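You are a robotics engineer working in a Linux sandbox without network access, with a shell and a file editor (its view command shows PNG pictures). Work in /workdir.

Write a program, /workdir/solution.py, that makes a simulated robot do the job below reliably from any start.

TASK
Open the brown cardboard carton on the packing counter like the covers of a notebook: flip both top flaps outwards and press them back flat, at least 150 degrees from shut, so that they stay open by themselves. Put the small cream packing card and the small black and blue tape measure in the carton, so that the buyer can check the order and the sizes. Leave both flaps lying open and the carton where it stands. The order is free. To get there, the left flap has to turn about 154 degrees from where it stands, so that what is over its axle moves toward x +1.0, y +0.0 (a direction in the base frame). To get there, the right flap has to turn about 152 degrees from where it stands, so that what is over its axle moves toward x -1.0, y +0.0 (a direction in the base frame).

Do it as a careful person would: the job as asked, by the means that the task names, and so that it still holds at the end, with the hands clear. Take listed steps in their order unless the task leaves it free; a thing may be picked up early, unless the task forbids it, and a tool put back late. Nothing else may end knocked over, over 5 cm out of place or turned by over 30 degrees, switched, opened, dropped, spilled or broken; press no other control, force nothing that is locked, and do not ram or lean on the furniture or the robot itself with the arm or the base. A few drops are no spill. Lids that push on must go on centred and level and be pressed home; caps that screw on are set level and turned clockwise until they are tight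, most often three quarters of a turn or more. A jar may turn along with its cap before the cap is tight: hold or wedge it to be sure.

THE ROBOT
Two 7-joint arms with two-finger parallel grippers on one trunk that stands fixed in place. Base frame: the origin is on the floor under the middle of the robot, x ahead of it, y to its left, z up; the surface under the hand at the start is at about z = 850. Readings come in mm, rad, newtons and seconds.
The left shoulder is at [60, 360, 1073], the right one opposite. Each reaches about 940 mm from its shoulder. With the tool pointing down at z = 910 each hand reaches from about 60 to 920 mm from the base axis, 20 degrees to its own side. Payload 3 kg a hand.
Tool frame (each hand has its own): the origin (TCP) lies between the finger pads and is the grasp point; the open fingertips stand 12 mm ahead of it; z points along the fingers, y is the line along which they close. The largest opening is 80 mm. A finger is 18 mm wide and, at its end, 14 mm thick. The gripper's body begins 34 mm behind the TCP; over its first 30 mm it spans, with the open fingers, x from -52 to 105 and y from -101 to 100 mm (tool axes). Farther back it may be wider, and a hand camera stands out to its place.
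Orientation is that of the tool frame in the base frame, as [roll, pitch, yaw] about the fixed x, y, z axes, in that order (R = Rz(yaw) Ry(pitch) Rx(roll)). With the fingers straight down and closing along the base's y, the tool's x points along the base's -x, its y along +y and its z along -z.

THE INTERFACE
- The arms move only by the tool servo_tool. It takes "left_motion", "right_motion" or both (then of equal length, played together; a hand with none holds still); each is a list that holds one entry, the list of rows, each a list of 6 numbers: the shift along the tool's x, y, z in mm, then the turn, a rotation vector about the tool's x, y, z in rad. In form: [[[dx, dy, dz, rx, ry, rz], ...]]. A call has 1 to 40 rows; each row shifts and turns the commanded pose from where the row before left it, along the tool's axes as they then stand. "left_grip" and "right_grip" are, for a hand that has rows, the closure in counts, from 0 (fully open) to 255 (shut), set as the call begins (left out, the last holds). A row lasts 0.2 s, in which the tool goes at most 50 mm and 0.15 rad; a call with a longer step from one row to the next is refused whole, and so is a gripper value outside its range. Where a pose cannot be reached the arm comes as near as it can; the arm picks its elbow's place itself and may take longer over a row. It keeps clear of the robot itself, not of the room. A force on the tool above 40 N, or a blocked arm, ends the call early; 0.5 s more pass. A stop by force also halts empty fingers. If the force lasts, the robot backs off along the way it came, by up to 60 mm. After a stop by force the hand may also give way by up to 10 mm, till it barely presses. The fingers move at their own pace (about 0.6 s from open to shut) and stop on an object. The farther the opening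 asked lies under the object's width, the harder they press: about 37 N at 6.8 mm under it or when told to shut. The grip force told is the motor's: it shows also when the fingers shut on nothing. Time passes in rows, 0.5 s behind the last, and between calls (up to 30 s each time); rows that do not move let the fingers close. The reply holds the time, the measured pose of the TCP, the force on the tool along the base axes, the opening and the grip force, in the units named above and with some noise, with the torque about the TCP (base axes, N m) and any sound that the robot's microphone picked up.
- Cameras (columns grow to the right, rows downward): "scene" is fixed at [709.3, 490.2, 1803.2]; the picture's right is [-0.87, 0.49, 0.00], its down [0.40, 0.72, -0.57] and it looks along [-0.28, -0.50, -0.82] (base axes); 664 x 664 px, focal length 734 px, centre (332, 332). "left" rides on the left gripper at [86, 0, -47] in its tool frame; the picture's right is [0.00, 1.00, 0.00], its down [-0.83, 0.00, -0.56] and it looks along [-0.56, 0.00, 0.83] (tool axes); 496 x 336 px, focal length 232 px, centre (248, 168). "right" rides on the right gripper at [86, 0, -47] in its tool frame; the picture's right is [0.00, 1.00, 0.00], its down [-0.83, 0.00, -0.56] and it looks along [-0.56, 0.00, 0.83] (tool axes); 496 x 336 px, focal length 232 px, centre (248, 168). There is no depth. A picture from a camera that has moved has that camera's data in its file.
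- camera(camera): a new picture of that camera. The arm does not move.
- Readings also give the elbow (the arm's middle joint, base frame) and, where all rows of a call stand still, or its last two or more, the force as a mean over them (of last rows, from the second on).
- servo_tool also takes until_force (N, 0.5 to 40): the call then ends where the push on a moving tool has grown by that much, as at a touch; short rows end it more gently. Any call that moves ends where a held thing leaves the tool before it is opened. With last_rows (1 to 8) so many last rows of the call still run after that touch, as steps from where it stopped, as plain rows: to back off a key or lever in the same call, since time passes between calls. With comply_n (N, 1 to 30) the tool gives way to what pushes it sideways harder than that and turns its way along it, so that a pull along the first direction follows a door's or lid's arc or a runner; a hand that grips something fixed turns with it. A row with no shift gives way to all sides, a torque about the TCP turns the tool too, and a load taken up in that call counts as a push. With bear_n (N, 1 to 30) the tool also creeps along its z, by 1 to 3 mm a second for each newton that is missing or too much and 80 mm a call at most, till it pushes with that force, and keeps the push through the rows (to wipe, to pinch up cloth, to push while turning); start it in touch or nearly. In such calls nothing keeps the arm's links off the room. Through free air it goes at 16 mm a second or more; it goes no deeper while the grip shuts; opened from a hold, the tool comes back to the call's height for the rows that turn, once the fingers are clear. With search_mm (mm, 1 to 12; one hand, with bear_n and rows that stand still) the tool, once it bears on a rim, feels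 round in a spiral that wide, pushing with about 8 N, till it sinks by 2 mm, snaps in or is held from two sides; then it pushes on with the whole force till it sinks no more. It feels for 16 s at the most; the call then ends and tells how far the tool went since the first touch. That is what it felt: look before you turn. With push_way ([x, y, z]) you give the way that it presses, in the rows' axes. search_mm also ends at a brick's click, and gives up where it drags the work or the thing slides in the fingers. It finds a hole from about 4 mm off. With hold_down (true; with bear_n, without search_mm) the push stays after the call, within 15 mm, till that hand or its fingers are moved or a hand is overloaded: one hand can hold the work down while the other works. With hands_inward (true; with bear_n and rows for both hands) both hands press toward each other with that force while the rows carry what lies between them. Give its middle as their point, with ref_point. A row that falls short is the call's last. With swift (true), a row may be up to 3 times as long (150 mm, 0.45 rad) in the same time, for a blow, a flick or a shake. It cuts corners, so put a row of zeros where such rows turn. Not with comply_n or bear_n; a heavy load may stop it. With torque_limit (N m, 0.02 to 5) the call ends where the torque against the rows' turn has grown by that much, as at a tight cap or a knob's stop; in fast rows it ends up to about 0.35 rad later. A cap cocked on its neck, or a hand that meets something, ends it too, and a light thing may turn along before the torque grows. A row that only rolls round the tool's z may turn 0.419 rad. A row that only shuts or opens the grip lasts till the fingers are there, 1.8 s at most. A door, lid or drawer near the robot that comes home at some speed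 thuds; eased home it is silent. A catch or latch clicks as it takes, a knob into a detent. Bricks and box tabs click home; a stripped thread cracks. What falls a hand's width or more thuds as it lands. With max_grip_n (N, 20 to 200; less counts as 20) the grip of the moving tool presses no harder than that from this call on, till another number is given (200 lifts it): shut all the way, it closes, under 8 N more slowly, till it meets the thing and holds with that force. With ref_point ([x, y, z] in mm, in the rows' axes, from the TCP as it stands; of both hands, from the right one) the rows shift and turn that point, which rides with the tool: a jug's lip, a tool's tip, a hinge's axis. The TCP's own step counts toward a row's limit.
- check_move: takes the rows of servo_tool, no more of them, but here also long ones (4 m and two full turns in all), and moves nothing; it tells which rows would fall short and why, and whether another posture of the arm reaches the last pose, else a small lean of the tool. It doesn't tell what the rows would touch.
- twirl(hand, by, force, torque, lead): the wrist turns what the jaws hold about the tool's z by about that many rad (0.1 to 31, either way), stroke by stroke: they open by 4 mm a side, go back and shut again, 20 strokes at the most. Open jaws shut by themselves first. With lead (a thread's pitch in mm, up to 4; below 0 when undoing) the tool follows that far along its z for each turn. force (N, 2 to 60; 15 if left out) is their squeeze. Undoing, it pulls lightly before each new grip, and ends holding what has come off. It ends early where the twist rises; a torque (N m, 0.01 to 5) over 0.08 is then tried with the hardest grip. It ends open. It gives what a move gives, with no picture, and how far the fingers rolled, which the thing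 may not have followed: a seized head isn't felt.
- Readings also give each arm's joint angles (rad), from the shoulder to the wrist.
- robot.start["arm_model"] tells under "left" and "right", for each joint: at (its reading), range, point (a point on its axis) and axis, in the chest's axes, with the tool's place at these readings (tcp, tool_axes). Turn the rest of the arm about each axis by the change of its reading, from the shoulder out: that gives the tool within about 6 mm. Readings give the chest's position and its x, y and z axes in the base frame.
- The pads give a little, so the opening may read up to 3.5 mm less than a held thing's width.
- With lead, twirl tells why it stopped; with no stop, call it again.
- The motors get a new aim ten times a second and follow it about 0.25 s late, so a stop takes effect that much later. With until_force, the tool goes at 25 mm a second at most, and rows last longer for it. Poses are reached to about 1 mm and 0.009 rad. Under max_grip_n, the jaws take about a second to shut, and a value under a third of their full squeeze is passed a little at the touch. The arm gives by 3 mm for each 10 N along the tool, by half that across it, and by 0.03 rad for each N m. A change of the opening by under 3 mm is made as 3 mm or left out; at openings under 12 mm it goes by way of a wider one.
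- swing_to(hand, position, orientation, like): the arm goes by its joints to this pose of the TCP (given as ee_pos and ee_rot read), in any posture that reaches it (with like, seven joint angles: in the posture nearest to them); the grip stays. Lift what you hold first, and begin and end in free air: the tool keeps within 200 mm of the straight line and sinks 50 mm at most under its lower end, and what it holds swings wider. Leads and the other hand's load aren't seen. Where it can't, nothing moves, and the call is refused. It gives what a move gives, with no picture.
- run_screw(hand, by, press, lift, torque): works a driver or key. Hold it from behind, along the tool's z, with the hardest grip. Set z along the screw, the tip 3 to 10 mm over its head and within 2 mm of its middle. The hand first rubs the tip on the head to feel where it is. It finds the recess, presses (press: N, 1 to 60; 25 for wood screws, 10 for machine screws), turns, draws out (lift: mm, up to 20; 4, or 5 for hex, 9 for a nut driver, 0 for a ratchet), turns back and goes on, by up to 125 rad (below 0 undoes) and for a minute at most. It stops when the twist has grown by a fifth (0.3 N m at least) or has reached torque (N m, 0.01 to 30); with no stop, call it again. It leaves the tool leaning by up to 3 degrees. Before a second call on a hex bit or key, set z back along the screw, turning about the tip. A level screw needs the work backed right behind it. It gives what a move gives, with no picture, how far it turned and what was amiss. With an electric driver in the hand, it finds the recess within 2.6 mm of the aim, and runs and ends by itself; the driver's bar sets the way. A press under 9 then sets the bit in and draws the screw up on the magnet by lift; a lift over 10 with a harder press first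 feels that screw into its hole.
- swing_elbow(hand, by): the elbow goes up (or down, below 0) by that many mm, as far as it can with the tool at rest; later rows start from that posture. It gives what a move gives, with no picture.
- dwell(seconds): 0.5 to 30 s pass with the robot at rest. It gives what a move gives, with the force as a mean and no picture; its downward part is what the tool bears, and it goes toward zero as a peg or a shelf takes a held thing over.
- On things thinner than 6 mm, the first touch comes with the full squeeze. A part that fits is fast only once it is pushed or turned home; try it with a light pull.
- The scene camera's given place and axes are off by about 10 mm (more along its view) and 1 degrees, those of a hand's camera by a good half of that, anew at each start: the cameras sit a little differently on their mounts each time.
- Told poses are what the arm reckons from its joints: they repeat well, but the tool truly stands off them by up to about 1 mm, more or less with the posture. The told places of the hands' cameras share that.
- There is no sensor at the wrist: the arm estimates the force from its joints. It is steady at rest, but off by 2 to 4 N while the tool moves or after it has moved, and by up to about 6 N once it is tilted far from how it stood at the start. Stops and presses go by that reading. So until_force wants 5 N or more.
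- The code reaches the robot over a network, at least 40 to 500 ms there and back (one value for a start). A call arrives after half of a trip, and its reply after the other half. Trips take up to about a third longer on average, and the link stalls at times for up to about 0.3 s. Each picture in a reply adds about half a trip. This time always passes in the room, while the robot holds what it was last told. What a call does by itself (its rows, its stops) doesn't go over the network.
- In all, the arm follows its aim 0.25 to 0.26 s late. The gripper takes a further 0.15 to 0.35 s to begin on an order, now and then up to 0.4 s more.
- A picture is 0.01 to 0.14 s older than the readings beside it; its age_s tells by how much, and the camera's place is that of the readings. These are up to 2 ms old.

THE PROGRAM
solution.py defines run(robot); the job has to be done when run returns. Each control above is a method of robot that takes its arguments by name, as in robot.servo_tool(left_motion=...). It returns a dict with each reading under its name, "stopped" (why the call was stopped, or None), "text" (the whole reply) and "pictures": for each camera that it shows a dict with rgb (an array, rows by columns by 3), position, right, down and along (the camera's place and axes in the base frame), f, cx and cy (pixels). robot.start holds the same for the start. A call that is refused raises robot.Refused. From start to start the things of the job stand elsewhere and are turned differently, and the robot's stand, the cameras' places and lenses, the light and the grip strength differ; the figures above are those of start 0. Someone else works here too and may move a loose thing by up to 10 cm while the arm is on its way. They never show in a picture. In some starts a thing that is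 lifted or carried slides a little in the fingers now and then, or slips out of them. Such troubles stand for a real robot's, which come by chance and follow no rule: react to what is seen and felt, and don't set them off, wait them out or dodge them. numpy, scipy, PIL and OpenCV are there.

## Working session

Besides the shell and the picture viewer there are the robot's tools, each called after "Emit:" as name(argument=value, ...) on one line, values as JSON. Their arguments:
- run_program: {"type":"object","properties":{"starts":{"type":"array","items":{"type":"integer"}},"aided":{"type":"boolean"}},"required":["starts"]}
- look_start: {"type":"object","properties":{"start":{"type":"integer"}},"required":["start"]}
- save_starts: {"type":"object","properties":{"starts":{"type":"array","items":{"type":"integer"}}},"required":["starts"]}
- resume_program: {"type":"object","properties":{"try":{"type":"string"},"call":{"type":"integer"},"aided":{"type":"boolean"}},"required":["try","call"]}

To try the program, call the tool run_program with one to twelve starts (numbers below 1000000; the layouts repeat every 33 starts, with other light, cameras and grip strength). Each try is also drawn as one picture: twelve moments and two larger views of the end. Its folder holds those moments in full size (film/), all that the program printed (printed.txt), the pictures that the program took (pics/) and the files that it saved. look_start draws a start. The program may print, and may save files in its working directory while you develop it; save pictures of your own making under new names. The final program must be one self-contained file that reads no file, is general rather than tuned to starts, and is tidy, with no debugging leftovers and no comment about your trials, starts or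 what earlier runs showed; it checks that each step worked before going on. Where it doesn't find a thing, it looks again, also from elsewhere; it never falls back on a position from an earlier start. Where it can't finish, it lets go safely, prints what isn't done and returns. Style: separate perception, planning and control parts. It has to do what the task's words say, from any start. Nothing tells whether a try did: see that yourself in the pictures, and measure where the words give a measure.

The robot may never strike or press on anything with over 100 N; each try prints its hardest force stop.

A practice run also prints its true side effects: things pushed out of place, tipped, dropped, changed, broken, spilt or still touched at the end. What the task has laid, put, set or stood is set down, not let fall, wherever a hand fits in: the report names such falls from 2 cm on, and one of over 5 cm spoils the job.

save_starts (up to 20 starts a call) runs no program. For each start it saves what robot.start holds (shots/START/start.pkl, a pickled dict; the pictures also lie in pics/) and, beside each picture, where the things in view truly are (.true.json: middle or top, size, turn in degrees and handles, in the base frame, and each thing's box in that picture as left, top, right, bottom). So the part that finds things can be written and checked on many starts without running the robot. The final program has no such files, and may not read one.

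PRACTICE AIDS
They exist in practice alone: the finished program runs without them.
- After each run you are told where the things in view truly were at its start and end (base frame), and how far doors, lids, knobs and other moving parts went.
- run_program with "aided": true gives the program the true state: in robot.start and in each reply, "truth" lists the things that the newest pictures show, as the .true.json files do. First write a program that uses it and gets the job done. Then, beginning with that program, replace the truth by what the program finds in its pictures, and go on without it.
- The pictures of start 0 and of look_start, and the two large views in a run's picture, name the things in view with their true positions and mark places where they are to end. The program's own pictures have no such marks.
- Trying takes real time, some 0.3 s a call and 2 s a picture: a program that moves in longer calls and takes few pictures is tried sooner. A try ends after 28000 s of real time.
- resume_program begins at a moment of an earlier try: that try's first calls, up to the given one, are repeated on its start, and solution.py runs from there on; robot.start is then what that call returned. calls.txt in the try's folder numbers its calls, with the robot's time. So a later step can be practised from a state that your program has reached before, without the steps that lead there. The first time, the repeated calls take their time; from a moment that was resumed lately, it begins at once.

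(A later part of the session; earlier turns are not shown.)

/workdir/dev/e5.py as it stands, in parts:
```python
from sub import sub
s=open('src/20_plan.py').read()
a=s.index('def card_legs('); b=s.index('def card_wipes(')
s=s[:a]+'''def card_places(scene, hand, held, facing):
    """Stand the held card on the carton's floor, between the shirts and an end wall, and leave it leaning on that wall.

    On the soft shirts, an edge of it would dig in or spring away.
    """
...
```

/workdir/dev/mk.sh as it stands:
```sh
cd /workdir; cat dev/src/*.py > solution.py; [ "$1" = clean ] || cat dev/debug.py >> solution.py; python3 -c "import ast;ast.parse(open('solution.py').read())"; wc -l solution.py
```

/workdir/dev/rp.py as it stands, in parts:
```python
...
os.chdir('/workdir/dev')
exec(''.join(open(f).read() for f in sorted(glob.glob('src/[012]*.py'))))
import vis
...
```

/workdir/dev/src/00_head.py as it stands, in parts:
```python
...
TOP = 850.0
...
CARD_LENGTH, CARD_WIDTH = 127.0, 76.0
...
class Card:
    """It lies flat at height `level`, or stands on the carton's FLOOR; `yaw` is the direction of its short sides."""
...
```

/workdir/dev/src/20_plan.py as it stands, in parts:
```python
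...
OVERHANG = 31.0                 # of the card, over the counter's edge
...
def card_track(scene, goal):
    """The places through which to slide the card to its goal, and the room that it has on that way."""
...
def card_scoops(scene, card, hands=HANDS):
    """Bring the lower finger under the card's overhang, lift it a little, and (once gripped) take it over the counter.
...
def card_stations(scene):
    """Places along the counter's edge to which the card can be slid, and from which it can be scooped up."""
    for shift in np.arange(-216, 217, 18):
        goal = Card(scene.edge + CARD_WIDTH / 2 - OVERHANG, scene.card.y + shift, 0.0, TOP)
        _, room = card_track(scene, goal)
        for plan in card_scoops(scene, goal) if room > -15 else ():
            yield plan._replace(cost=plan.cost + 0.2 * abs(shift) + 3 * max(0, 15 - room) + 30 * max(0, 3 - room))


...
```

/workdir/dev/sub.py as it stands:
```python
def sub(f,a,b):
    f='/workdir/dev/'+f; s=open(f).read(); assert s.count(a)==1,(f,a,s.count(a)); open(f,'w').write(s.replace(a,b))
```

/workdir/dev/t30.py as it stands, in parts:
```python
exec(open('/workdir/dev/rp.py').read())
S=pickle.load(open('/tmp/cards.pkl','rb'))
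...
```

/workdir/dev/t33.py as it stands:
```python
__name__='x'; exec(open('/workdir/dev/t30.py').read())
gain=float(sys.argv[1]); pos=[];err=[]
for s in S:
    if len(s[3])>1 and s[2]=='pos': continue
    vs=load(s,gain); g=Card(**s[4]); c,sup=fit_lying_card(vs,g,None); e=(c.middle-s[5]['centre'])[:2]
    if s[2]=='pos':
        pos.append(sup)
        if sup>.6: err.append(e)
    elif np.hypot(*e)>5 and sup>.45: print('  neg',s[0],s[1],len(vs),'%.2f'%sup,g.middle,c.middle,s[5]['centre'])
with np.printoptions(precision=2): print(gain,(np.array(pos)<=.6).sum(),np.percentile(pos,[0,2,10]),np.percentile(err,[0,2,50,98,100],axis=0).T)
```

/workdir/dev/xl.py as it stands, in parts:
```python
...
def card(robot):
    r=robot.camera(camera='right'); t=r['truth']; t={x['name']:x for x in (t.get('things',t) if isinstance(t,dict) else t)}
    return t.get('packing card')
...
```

```bash
cd /workdir/dev; cat > e1.py <<'EOF'
from sub import sub
f='src/20_plan.py'
sub(f,'''    for shift in np.arange(-216, 217, 18):
        goal = Card(scene.edge + CARD_WIDTH / 2 - OVERHANG, scene.card.y + shift, 0.0, TOP)
        _, room = card_track(scene, goal)
        for plan in card_scoops(scene, goal) if room > -15 else ():
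            yield plan._replace(cost=plan.cost + 0.2 * abs(shift) + 3 * max(0, 15 - room) + 30 * max(0, 3 - room))
''','''    overhangs = scene.card.x < scene.edge + CARD_WIDTH / 2
    for shift in np.arange(-216, 217, 18):
        goal = Card(scene.edge + CARD_WIDTH / 2 - OVERHANG, scene.card.y + shift, 0.0, TOP)
        _, room = card_track(scene, goal)
        cost = 0.2 * abs(shift) + 60 * (overhangs and shift != 0) + 3 * max(0, 15 - room) + 30 * max(0, 3 - room)
        for plan in card_scoops(scene, goal) if room > -15 else ():
            yield plan._replace(cost=plan.cost + cost)
''')
EOF
python3 e1.py; sed "s#src/\[012\]#old/src_058/[012]#" rp.py > /tmp/rp_old.py; sed "s#/workdir/dev/rp.py#/tmp/rp_old.py#" t30.py > /tmp/t30_old.py; sed "s#/workdir/dev/t30.py#/tmp/t30_old.py#" t33.py > /tmp/t33_old.py; (python3 /tmp/t33_old.py 1.0 | tail -2) & (python3 /tmp/t33_old.py 1.15 | tail -2); wait; cd ..; sh dev/mk.sh; cat dev/src/00_head.py
```

```text
2058 solution.py
"""Open the carton and put the tape measure and the packing card in it.

A flap is hooked with the shut fingers and swung over; if the water bottle stands in its way, that
is first stood a little aside. The tape measure and the card are stood in the two free ends of the
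carton, between the shirts and the wall. If an open flap would cover the tape measure, it waits on
the shirts till that flap is open. The card is slid part way over the counter's edge and taken by
its faces. After each step the hands stand back and look, and what they see decides the next step.

Units are mm, rad and N, in the robot's base frame unless said otherwise.
"""
import copy
import itertools
from collections import Counter
from contextlib import contextmanager, suppress
from dataclasses import dataclass, replace
from functools import cache, partial
from typing import NamedTuple

import cv2
import numpy as np
from scipy import ndimage
from scipy.optimize import least_squares
from scipy.spatial import cKDTree
from scipy.spatial.transform import Rotation

deg = np.radians
AHEAD, LEFT, UP = np.eye(3)
CIRCLE = np.array([(np.cos(angle), np.sin(angle), 0.0) for angle in np.arange(16) * np.pi / 8])
HANDS = ("left", "right")
OTHER = {"left": "right", "right": "left"}
SAME_PLACE = 9.0                            # how far apart two sightings of a thing that has not moved may be

# The counter and the things of the job.
TOP = 850.0
HANDLE_DEPTH, HANDLE_TOP = 40.0, TOP - 48   # the cupboard handles below the counter's edge
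HALF_WIDTH, HALF_LENGTH = 118.5, 185.0      # the carton, across and along its hinges
FLOOR, SHIRTS, RIM, HINGE = TOP + 3, TOP + 79, TOP + 89, TOP + 91
SHIRTS_HALF_WIDTH, SHIRTS_HALF_LENGTH = 108.0, 138.0
END_PLACE = 163.0                           # along the carton: amid the free end between the shirts and the wall
FLAP_WIDTH, FLAP_HALF_LENGTH, BOARD = 114.0, 183.0, 3.0
FLAP_FLAT = deg(166)                        # where a flap is left
FLAP_OPEN = deg(157)                        # the 150 degrees asked for, and a margin for measuring
CARD_LENGTH, CARD_WIDTH = 127.0, 76.0
TAPE_LENGTH, TAPE_THICKNESS, TAPE_HEIGHT = 72.0, 32.0, 67.0
BOTTLE_RADIUS, BOTTLE_SHOULDER = 32.0, TOP + 155
CAP_RADIUS, CAP_FOOT, CAP_TOP = 16.0, TOP + 197, TOP + 216

# The hand, in its tool frame.
SHUT, AJAR, WIDE = 0.0, 13.0, 80.0
TIP, FINGER_HALF_WIDTH = 12.0, 9.0
CAMERA_PLACE = np.array([86.0, 0.0, -47.0])
CAMERA_PITCH = deg(34.3)
CAMERA_AXES = np.array([[0.0, -np.cos(CAMERA_PITCH), -np.sin(CAMERA_PITCH)],
                        [1.0, 0.0, 0.0],
                        [0.0, -np.sin(CAMERA_PITCH), np.cos(CAMERA_PITCH)]])
PADS = (np.array([9.0, 0.0, -2.6]) - CAMERA_PLACE) @ CAMERA_AXES    # their middle as the camera sees it, in its axes


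class Setback(Exception):
    """A step did not work out; the job takes stock and goes on from what it then sees."""


class Lost(Setback):
    """The fingers hold nothing."""


# ======================================================================================
# Geometry
# ======================================================================================

def unit(vector):
    return vector / np.linalg.norm(vector, axis=-1, keepdims=True)


def heading(yaw):
    return np.array([np.cos(yaw), np.sin(yaw), 0.0])


def folded(yaw):
    """The same line's direction, within a quarter turn of 0."""
    return (yaw + np.pi / 2) % np.pi - np.pi / 2


def yaw_between(a, b):
    """The turn about the upright from one direction to another, seen from above."""
    return np.arctan2(np.cross(a, b)[2], a[:2] @ b[:2])


def turn(rotation_vector):
    return Rotation.from_rotvec(rotation_vector).as_matrix()


def frame(z, x):
    """The axes whose z is given and whose x is as near to the given one as it can be."""
    z = unit(z)
    x = unit(x - z * (x @ z))
    return np.column_stack([x, np.cross(z, x), z])


def at_height(point, z):
    return np.array([point[0], point[1], z])


def rectangle(middle, half_a, half_b):
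    return np.array([middle + i * half_a + j * half_b for i, j in ((-1, -1), (1, -1), (1, 1), (-1, 1))])


def patch(corners, pitch=10.0):
    """A grid of points on a parallelogram."""
    side_a, side_b = corners[1] - corners[0], corners[3] - corners[0]
    a, b = (np.linspace(0, 1, int(np.linalg.norm(side) / pitch) + 2) for side in (side_a, side_b))
    return (corners[0] + a[:, None, None] * side_a + b[None, :, None] * side_b).reshape(-1, 3)


class Pose(NamedTuple):
    position: np.ndarray
    axes: np.ndarray

    def shifted(self, shift):
        return Pose(self.position + shift, self.axes)

    def carried(self, thing, goal):
        """This pose, moved along with a thing that goes to its goal."""
        rotation = turn((goal.yaw - thing.yaw) * UP)
        return Pose(goal.middle + rotation @ (self.position - thing.middle), rotation @ self.axes)

    def local(self, points):
        return (points - self.position) @ self.axes

    def placed(self, points):
        return self.position + points @ self.axes.T

    def turn_to(self, other):
        """The rotation vector, in this pose's axes, that leads to the other's axes."""
        return Rotation.from_matrix(self.axes.T @ other.axes).as_rotvec()

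    def distance(self, other):
        """A measure in mm of both shift and turn."""
        return np.linalg.norm(other.position - self.position) + 100 * np.linalg.norm(self.turn_to(other))


def in_steps(path, step, angle):
    """The poses that divide a path into steps no longer than these, without its first."""
    poses = []
    for a, b in zip(path, path[1:]):
        shift, twist = b.position - a.position, a.turn_to(b)
        count = int(max(np.linalg.norm(shift) / step, np.linalg.norm(twist) / angle)) + 1
        poses += [Pose(a.position + shift * part, a.axes @ turn(twist * part))
                  for part in np.arange(1, count + 1) / count]
    return poses


@dataclass(frozen=True)
class Carton:
    """Flap `side` (+1 or -1) has its hinge at side * HALF_WIDTH along `across`."""
    x: float
    y: float
    yaw: float
    plus_angle: float
    minus_angle: float

    @property
    def middle(self):
        return self.point(0, 0, TOP)

    @property
    def across(self):
        return heading(self.yaw)

    @property
    def along(self):
        return heading(self.yaw + np.pi / 2)

    def point(self, across, along, z):
        return np.array([self.x, self.y, z]) + across * self.across + along * self.along

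    def local(self, points):
        """Coordinates across and along, from the middle."""
        return (points - self.middle) @ np.column_stack([self.across, self.along])

    def angle(self, side):
        return self.plus_angle if side > 0 else self.minus_angle

    def with_angle(self, side, angle):
        return replace(self, **{"plus_angle" if side > 0 else "minus_angle": angle})

    def flap(self, side):
        half = FLAP_WIDTH / 2 * (UP * np.sin(self.angle(side)) - side * self.across * np.cos(self.angle(side)))
        return rectangle(self.point(side * HALF_WIDTH, 0, HINGE) + half, half, FLAP_HALF_LENGTH * self.along)

    def bears(self, thing):
        """Whether a thing's middle is over the inside of the carton, or of an open flap."""
        across, along = self.local(thing.middle)
        width = HALF_WIDTH + FLAP_WIDTH * max(0, -np.cos(self.angle(across)))
        return abs(across) < width and abs(along) < HALF_LENGTH and self.angle(across) > deg(60)

    def holds(self, thing):
        """Whether a thing lies within the walls, with no part of it on a flap."""
        return self.bears(thing) and np.abs(self.local(thing.hull())[:, 0]).max() < HALF_WIDTH + 2

    def sweep_gap(self, point):
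        """How far a point is, seen from above, from the carton with its flaps open; below 0 within them."""
        beyond = np.abs(self.local(point)) - [HALF_WIDTH - FLAP_WIDTH * np.cos(FLAP_FLAT), FLAP_HALF_LENGTH]
        return np.linalg.norm(np.maximum(beyond, 0)) + min(beyond.max(), 0)

    def draped(self, points):
        """The points, let down on the shirts or on an open flap."""
        across = self.local(points)[..., :1]
        out, slope = np.abs(across) - HALF_WIDTH, -np.tan(np.where(across > 0, self.plus_angle, self.minus_angle))
        z = np.interp(out, (-5, 0), (SHIRTS, HINGE + BOARD / 2)) + np.maximum(out, 0) * np.clip(slope, 0, 1)
        return np.concatenate([points[..., :2], z], axis=-1)

    def shirts(self):
        """Points on top of the shirts, short of their rounded ends."""
        halves = SHIRTS_HALF_WIDTH * self.across, (SHIRTS_HALF_LENGTH - 20) * self.along
        return patch(rectangle(self.point(0, 0, SHIRTS), *halves), 20.0)

    def outline(self, z):
        return rectangle(self.point(0, 0, z), HALF_WIDTH * self.across, HALF_LENGTH * self.along)

    def hulls(self):
        return [np.concatenate([self.outline(TOP), self.outline(HINGE)]), self.flap(1), self.flap(-1)]

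    def may_hide(self, point, eye):
        """False if both lie beyond the same end or side of the carton."""
        extent, both = self.local(np.concatenate(self.hulls())), self.local(np.array([point, eye]))
        return not np.any((both > extent.max(0)).all(0) | (both < extent.min(0)).all(0))

    def points(self):
        foot, rim = self.outline(TOP), self.outline(RIM)
        faces = [np.array([foot[i - 1], foot[i], rim[i], rim[i - 1]]) for i in range(4)]
        faces += [self.flap(side) + BOARD / 2 * UP for side in (-1, 1)]
        return np.concatenate([patch(face, 12.0) for face in faces])


@dataclass(frozen=True)
class Card:
    """It lies flat at height `level`, or stands on the carton's FLOOR; `yaw` is the direction of its short sides."""
    x: float
    y: float
    yaw: float
    level: float

    @property
    def middle(self):
        return np.array([self.x, self.y, self.level + 0.5])

    def hull(self, margin=0.0):
        return rectangle(self.middle, (CARD_WIDTH / 2 - margin) * heading(self.yaw),
                         (CARD_LENGTH / 2 - margin) * heading(self.yaw + np.pi / 2))

    def gaps(self, points):
        """How far the points are from the card's outline, seen from above; below 0 within it."""
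        local = (points - self.middle) @ np.column_stack([heading(self.yaw), heading(self.yaw + np.pi / 2)])
        return np.max(np.abs(local) - np.array([CARD_WIDTH, CARD_LENGTH]) / 2, axis=1)


@dataclass(frozen=True)
class Tape:
    """The D-shaped case stands on its flat base or lies on a side; `yaw` is the direction of its length."""
    x: float
    y: float
    yaw: float
    level: float
    upright: bool

    @property
    def middle(self):
        return np.array([self.x, self.y, self.level + (TAPE_HEIGHT if self.upright else TAPE_THICKNESS) / 2])

    def hull(self):
        case = np.concatenate([CIRCLE[:9], [(-1, -1, 0), (1, -1, 0)]]) * [TAPE_LENGTH / 2 - 1, TAPE_HEIGHT / 2, 0]
        boss = 24 * CIRCLE[::2] + 2.5 * UP
        half = np.concatenate([case, boss]) + (TAPE_THICKNESS / 2 - 1) * UP
        sideways = heading(self.yaw + np.pi / 2)
        axes = np.array([heading(self.yaw), *((UP, sideways) if self.upright else (sideways, UP))])
        return self.middle + np.concatenate([half, half * [1, 1, -1]]) @ axes


@dataclass(frozen=True)
class Bottle:
    """The water bottle, which may stand in the way of a flap. It is seen and held by its cap."""
    x: float
    y: float

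    @property
    def middle(self):
        return np.array([self.x, self.y, (CAP_FOOT + CAP_TOP) / 2])

    def rings(self, heights):
        radii = np.interp(heights, (BOTTLE_SHOULDER, CAP_FOOT), (BOTTLE_RADIUS, CAP_RADIUS))
        return np.concatenate([at_height(self.middle, z) + radius * CIRCLE for z, radius in zip(heights, radii)])

    def hull(self):
        return self.rings((CAP_FOOT, CAP_TOP))

    def points(self):
        return self.rings(np.linspace(TOP, CAP_TOP, 12))


@dataclass
class Scene:
    """What is known of the room."""
    edge: float
    wall: float
    carton: Carton
    shoulders: dict
    unseen: set                     # the things whose place is None or a guess, till they are seen again
    clutter: np.ndarray = None      # points in the other things that stand on the counter
    marks: np.ndarray = None        # points where the counter is not bare
    card: Card = None
    tape: Tape = None
    bottle: Bottle = None
    bottle_goal: Bottle = None      # where it has to go, if it stands in the way

    def known(self, name):
        return None if name in self.unseen else getattr(self, name)

    def guess(self, name, thing):
        setattr(self, name, thing)
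        self.unseen.add(name)

    def stowed(self, name):
        """Whether a thing has been seen standing in an end of the carton, where it stays."""
        return getattr(self.known(name), "level", None) == FLOOR

    def free_ends(self, name):
        """The ends of the carton that this thing leaves free."""
        taken = np.sign(self.carton.local(self.known(name).middle)[1]) if self.stowed(name) else 0
        return [end for end in (-1, 1) if end != taken]

    def packed(self, name):
        return name not in self.unseen and self.carton.holds(getattr(self, name))

Traceback (most recent call last):
  File "/tmp/t33_old.py", line 1, in <module>
    __name__='x'; exec(open('/tmp/t30_old.py').read())
                  ~~~~^^^^^^^^^^^^^^^^^^^^^^^^^^^^^^^^
  File "<string>", line 1, in <module>
  File "<string>", line 4, in <module>
ModuleNotFoundError: No module named 'vis'
Traceback (most recent call last):
  File "/tmp/t33_old.py", line 1, in <module>
    __name__='x'; exec(open('/tmp/t30_old.py').read())
                  ~~~~^^^^^^^^^^^^^^^^^^^^^^^^^^^^^^^^
  File "<string>", line 1, in <module>
  File "<string>", line 4, in <module>
ModuleNotFoundError: No module named 'vis'
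```

```bash
cd /workdir/dev; export PYTHONPATH=/workdir/dev; (python3 /tmp/t33_old.py 1.0 | tail -2) & (python3 /tmp/t33_old.py 1.15 | tail -2); wait; cd ..; sh dev/mk.sh clean; awk 'length>120' solution.py | wc -l; python3 -m pyflakes solution.py 2>&1 | head; cat dev/src/10_view.py dev/src/12_room.py
```

```text
1965 solution.py
0
python3.13: No module named pyflakes
# ======================================================================================
# Perception
# ======================================================================================

def sample(image, pixels):
    """The image's values at a two-dimensional array of pixels; 0 outside of it."""
    return cv2.remap(image, pixels.astype(np.float32), None, cv2.INTER_LINEAR)


def ramp(value, low, high):
    return np.clip((value - low) / (high - low), 0.0, 1.0).astype(np.float32)


class Lens(NamedTuple):
    """How a hand camera differs from its data: a shift and a turn in its axes, and its colour cast."""
    mount: np.ndarray = np.zeros(6)
    tint: np.ndarray = np.ones(3)


class View:
    """A hand camera's picture, with its colours scaled so that the counter's white is (1, 1, 1)."""

    def __init__(self, picture, hand, opening, lens):
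        self.rgb = cv2.GaussianBlur(np.asarray(picture["rgb"], np.float32), (0, 0), 0.7)
        self.hand, self.opening, self.focal = hand, opening, float(picture["f"])
        self.middle = np.array([picture["cx"], picture["cy"]]) - 0.5
        told_axes = np.column_stack([picture[name] for name in ("right", "down", "along")])
        self.told = Pose(np.array(picture["position"], float), Rotation.from_matrix(told_axes).as_matrix())
        self.clear = self._clear_of_fingers(opening)
        self.pale = self.rgb[(self.rgb.min(2) > np.maximum(0.7 * self.rgb.max(2), 70)) & (self.clear > 0)]
        self.white = np.percentile(self.pale.max(1), 60) if len(self.pale) > 3000 else 220.0
        self.mount(lens.mount)
        self.balance(lens.tint)

    def mount(self, mount):
        self.position = self.told.position + self.told.axes @ mount[:3]
        self.axes = self.told.axes @ turn(mount[3:])

    def balance(self, tint):
        self.colour = (self.rgb / (self.white * tint)).astype(np.float32)

    def _clear_of_fingers(self, opening):
        """1 where the picture shows the room, 0 where it may show the hand's own fingers."""
        clear = np.ones(self.rgb.shape[:2], np.float32)
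        for side in (-1, 1):
            corners = np.array([(x, side * (opening / 2 + y), z) for x in (-16, 16)
                                for y, z in ((-8, 17), (22, 17), (-8, -16), (40, -34), (-2, -34))])
            local = (corners - CAMERA_PLACE) @ CAMERA_AXES
            pixels = self.middle + self.focal * local[:, :2] / local[:, 2:]
            cv2.fillConvexPoly(clear, cv2.convexHull(pixels.astype(np.int32)), 0.0)
        return clear

    def without(self, hulls):
        """The same view, with what these convex bodies cover left out."""
        view = copy.copy(self)
        view.clear = self.clear.copy()
        for hull in hulls:
            pixels = np.clip(self.project(hull), -1e4, 1e4).astype(np.int32)
            cv2.fillConvexPoly(view.clear, cv2.convexHull(pixels), 0.0)
        return view

    def within(self, pose):
        """The same view, in the frame of a pose."""
        view = copy.copy(self)
        view.position, view.axes = pose.local(self.position), pose.axes.T @ self.axes
        return view

    def project(self, points):
        local = (points - self.position) @ self.axes
        return self.middle + self.focal * local[..., :2] / np.maximum(local[..., 2:], 1.0)

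    def rays(self, pixels):
        flat = (pixels - self.middle) / self.focal
        return np.concatenate([flat, np.ones_like(flat[..., :1])], axis=-1) @ self.axes.T

    def on_level(self, pixels, z):
        rays = self.rays(pixels)
        return self.position + rays * (z - self.position[2]) / np.minimum(rays[..., 2:], -0.05)

    def pixels_per_mm(self, point):
        return self.focal / np.linalg.norm(point - self.position)


def colour_cast(views):
    pale = np.concatenate([view.pale[view.pale.max(1) > 0.8 * view.white] for view in views])
    pale = pale[pale.max(1) < 250]
    if len(pale) < 1000:
        return np.ones(3)
    tint = np.median(pale / pale.max(1, keepdims=True), axis=0)
    return tint / tint.max()


def shared_features(views):
    """For each pair of views: both, and the pixels at which they show the same features."""
    sift = cv2.SIFT_create(contrastThreshold=0.015)
    features = []
    for view in views:
        keys, descriptors = sift.detectAndCompute(view.rgb.mean(2).astype(np.uint8), view.clear.astype(np.uint8))
        if len(keys) > 1:
            features.append((view, np.array([key.pt for key in keys]) - 0.25, descriptors))
    pairs = []
    for (view_a, pixels_a, marks_a), (view_b, pixels_b, marks_b) in itertools.combinations(features, 2):
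        matches = cv2.BFMatcher().knnMatch(marks_a, marks_b, k=2)
        good = np.array([(a.queryIdx, a.trainIdx) for a, b in matches if a.distance < 0.75 * b.distance])
        if len(good) and np.linalg.norm(view_a.position - view_b.position) > 40:
            pairs.append((view_a, view_b, pixels_a[good[:, 0]], pixels_b[good[:, 1]]))
    return pairs


def find_pads(views):
    """The pixel amid the dark pads of the shut fingers, which stay put while the room changes; or None."""
    brightest = np.max([view.rgb.mean(2) / view.white for view in views], axis=0)
    dark = ndimage.binary_opening((brightest < 0.5) & (views[0].clear == 0), iterations=5)
    expected = views[0].project(views[0].told.position + views[0].told.axes @ PADS)
    pixel = np.array(ndimage.center_of_mass(dark)[::-1]) if dark.any() else None
    return pixel if pixel is not None and np.linalg.norm(pixel - expected) < 40 else None


def calibrate(views):
    """Find both hands' lenses, and apply them to the views.

    The rays of shared features have to meet, and the finger pads have to show where they are.
    """
    pairs = shared_features(views)
    shut = [[view for view in views if view.hand == hand and view.opening < 2] for hand in HANDS]
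    pads = [(some[0], pixel) for some in shut if len(some) > 2 and (pixel := find_pads(some)) is not None]
    spread = np.array([5.0] * 3 + [deg(0.5)] * 3)

    def mounts(scaled):
        return dict(zip(HANDS, scaled.reshape(2, 6) * spread))

    def misses(scaled):
        for view in views:
            view.mount(mounts(scaled)[view.hand])
        result = [0.5 * scaled]
        for view, pixel in pads:
            result.append(np.tile(0.2 * (view.project(view.told.position + view.told.axes @ PADS) - pixel), 40))
        for a, b, pixels_a, pixels_b in pairs:
            rays_a, rays_b, base = a.rays(pixels_a), b.rays(pixels_b), b.position - a.position
            plane_a, plane_b = np.cross(base, rays_a), np.cross(base, rays_b)
            slope = np.hypot(np.linalg.norm(plane_a @ b.axes[:, :2], axis=1),
                             np.linalg.norm(plane_b @ a.axes[:, :2], axis=1))
            result.append(a.focal * np.sum(plane_a * rays_b, axis=1) / slope)
        return np.concatenate(result)

    scaled = np.zeros(12)
    for tolerance in (3.0, 1.0, 0.4):
        scaled = least_squares(misses, scaled, loss="cauchy", f_scale=tolerance).x
    lenses = {hand: Lens(mount, colour_cast([view for view in views if view.hand == hand]))
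              for hand, mount in mounts(scaled).items()}
    for view in views:
        view.mount(lenses[view.hand].mount)
        view.balance(lenses[view.hand].tint)
    return lenses


def find_counter(views):
    """The x of the counter's front edge and of the wall behind it, or None."""
    pitch = 2.0
    grid = level_grid((150, -650), (1250, 500), pitch, TOP)
    steps, ridges = [], []
    for view in views:
        pixels = view.project(grid)
        seen = ndimage.minimum_filter1d(sample(view.clear, pixels), 15, axis=0) > 0.99
        level = np.log(sample(view.colour.mean(2), pixels) + 0.1)
        step = ndimage.gaussian_filter1d(level, 1.0, axis=0, order=1)
        ridge = ndimage.gaussian_filter1d(level, 2.0, axis=0, order=2)
        steps.append(np.where(seen, np.clip(step, -0.03, 0.03), np.nan))
        ridges.append(np.where(seen, np.clip(ridge, -0.004, 0.004), np.nan))
    x = grid[:, 0, 0]

    def profile(images):
        stack = np.concatenate(images, axis=1)
        return np.nansum(stack, axis=1) / (np.isfinite(stack).sum(1) + 100)

    front = profile(steps) * (x < 650)
    if front.max() < 0.008:
        return None
    near = np.abs(x - x[front.argmax()]) <= 3 * pitch
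    edge = np.average(x[near], weights=np.maximum(front[near] - 0.5 * front.max(), 0))
    return edge, x[np.argmax(profile(ridges) * (x > edge + 400))]


def agreement(views, images, grid):
    """How well the fine detail of the images matches at each point of a level grid."""
    total, own, count = 0.0, 0.0, 0.0
    for view, image in zip(views, images):
        pixels = view.project(grid)
        seen = cv2.blur(sample(view.clear, pixels), (9, 9)) > 0.99
        detail = sample(image, pixels)
        detail -= cv2.blur(detail, (7, 7))
        detail *= (seen / np.sqrt(cv2.blur((detail ** 2).sum(2), (7, 7)) + 0.02 ** 2))[..., None]
        total, own, count = total + detail, own + (detail ** 2).sum(2), count + seen
    shared = cv2.blur((total ** 2).sum(2) - own, (7, 7)) / np.maximum(count * (count - 1), 1)
    return np.where(count >= 3, shared - 0.6 / np.maximum(count, 1), 0).astype(np.float32)


def find_clutter(views, edge, wall):
    """Points on what stands on the counter: where the views agree, and most see nothing better along their rays."""
    pitch, low = 3.0, np.array([edge + 10, -750])
    floor = np.array([(x, y, TOP) for x in (edge - 250, edge + 4) for y in (-250, 250)])
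    views = [view.without([floor + (view.position[1] + y) * LEFT for y in (-450, 0, 450)]) for view in views]
    grids = [level_grid(low, (wall - 20, 800), pitch, z) for z in TOP + np.arange(0, 250, 8.0)]
    light_and_hue = np.array([[0.33, 0.7], [0.33, 0], [0.33, -0.7]], np.float32)
    images = [np.log(view.colour + 0.15) @ light_and_hue for view in views]
    scores = [agreement(views, images, grid) for grid in grids]
    points = np.concatenate([grid[score > 0.2] for grid, score in zip(grids, scores)])
    values = np.concatenate([score[score > 0.2] for score in scores])
    votes = np.zeros(len(points))
    for view in views:
        rows, columns = view.clear.shape
        pixels = np.mgrid[:columns:2, :rows:2].T
        best = np.max([sample(score, (view.on_level(pixels, grid[0, 0, 2])[..., 1::-1] - low[::-1]) / pitch)
                       for grid, score in zip(grids, scores)], axis=0)
        at = (view.project(points) / 2).T[::-1]
        rival = ndimage.map_coordinates(best * view.clear[::2, ::2], at, order=1)
        votes += (rival > 0) * np.where(values > 0.85 * rival, 1.0, -2.0)
    points = points[(votes > 0) & (points[:, 2] > TOP + 10)]
    return points[cKDTree(points).query_ball_point(points, 14.0, return_length=True) >= 18]


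def find_marks(views, edge, wall):
    """Points where most views show detail on the plain counter, as on things too low to count as clutter."""
    grid, count, marked = level_grid((edge + 14, -800), (wall - 20, 800), 3.0, TOP + 2), 0, 0
    for view in views:
        pixels = view.project(grid)
        seen = cv2.blur(sample(view.clear, pixels), (7, 7)) > 0.99
        slope = ndimage.gaussian_gradient_magnitude(np.log(sample(view.colour.mean(2), pixels) + 0.1), 1.0)
        count, marked = count + seen, marked + (seen & (slope > 0.025))
    return grid[::2, ::2][(marked > 0.65 * np.maximum(count, 2))[::2, ::2]]


def foreign(points, scene):
    """The points that belong to none of the things of the job."""
    other = np.any(np.abs(scene.carton.local(points)) > np.array([HALF_WIDTH, HALF_LENGTH]) + 22, axis=1)
    if scene.tape:
        other &= np.linalg.norm((points - scene.tape.middle)[:, :2], axis=1) > 52
    if scene.bottle:
        ahead, aside, _ = (points - scene.bottle.middle).T
        other &= np.hypot(np.minimum(ahead, 0), aside) > BOTTLE_RADIUS + 20     # what shows through it misleads
    if scene.card:
        other &= scene.card.gaps(points) > 10
    return points[other]


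def columns_under(points):
    tops = {}
    for x, y, z in points:
        cell = (round(x / 12) * 12, round(y / 12) * 12)
        tops[cell] = max(z, tops.get(cell, TOP))
    return np.array([(x, y, z) for (x, y), top in tops.items() for z in np.arange(top, TOP, -25)]).reshape(-1, 3)

Traceback (most recent call last):
  File "/tmp/t33_old.py", line 1, in <module>
    __name__='x'; exec(open('/tmp/t30_old.py').read())
                  ~~~~^^^^^^^^^^^^^^^^^^^^^^^^^^^^^^^^
  File "<string>", line 1, in <module>
  File "<string>", line 3, in <module>
  File "<string>", line 19, in <module>
ModuleNotFoundError: No module named 'cv2'
Traceback (most recent call last):
  File "/tmp/t33_old.py", line 1, in <module>
    __name__='x'; exec(open('/tmp/t30_old.py').read())
                  ~~~~^^^^^^^^^^^^^^^^^^^^^^^^^^^^^^^^
  File "<string>", line 1, in <module>
  File "<string>", line 3, in <module>
  File "<string>", line 19, in <module>
ModuleNotFoundError: No module named 'cv2'
```

```bash
cd /workdir/dev; export PYTHONPATH=$PYTHONPATH:/workdir/dev; (python3 /tmp/t33_old.py 1.0 | tail -2) & (python3 /tmp/t33_old.py 1.15 | tail -2); wait; cd ..; python3 - <<'EOF'
import ast,re
s=open('solution.py').read(); t=ast.parse(s)
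names=set()
for n in ast.walk(t):
    if isinstance(n,(ast.FunctionDef,ast.ClassDef)): names.add(n.name)
    if isinstance(n,ast.Name) and isinstance(n.ctx,ast.Store): names.add(n.id)
    if isinstance(n,(ast.Import,ast.ImportFrom)): names|={a.asname or a.name for a in n.names}
    if isinstance(n,ast.arg): names.add(n.arg)
print([n for n in sorted(names) if len(re.findall(r'\b'+n+r'\b',s))<2])
EOF
```

```text
1.0 4 [0.46 0.78 0.99] [[-1.76 -1.19  0.09  1.75  2.68]
 [-2.64 -1.34  0.02  0.99  2.02]]
1.15 68 [0.17 0.45 0.59] [[-3.21 -1.31  0.15  1.94  5.84]
 [-4.35 -2.52 -0.01  2.58 12.7 ]]
['run']
```

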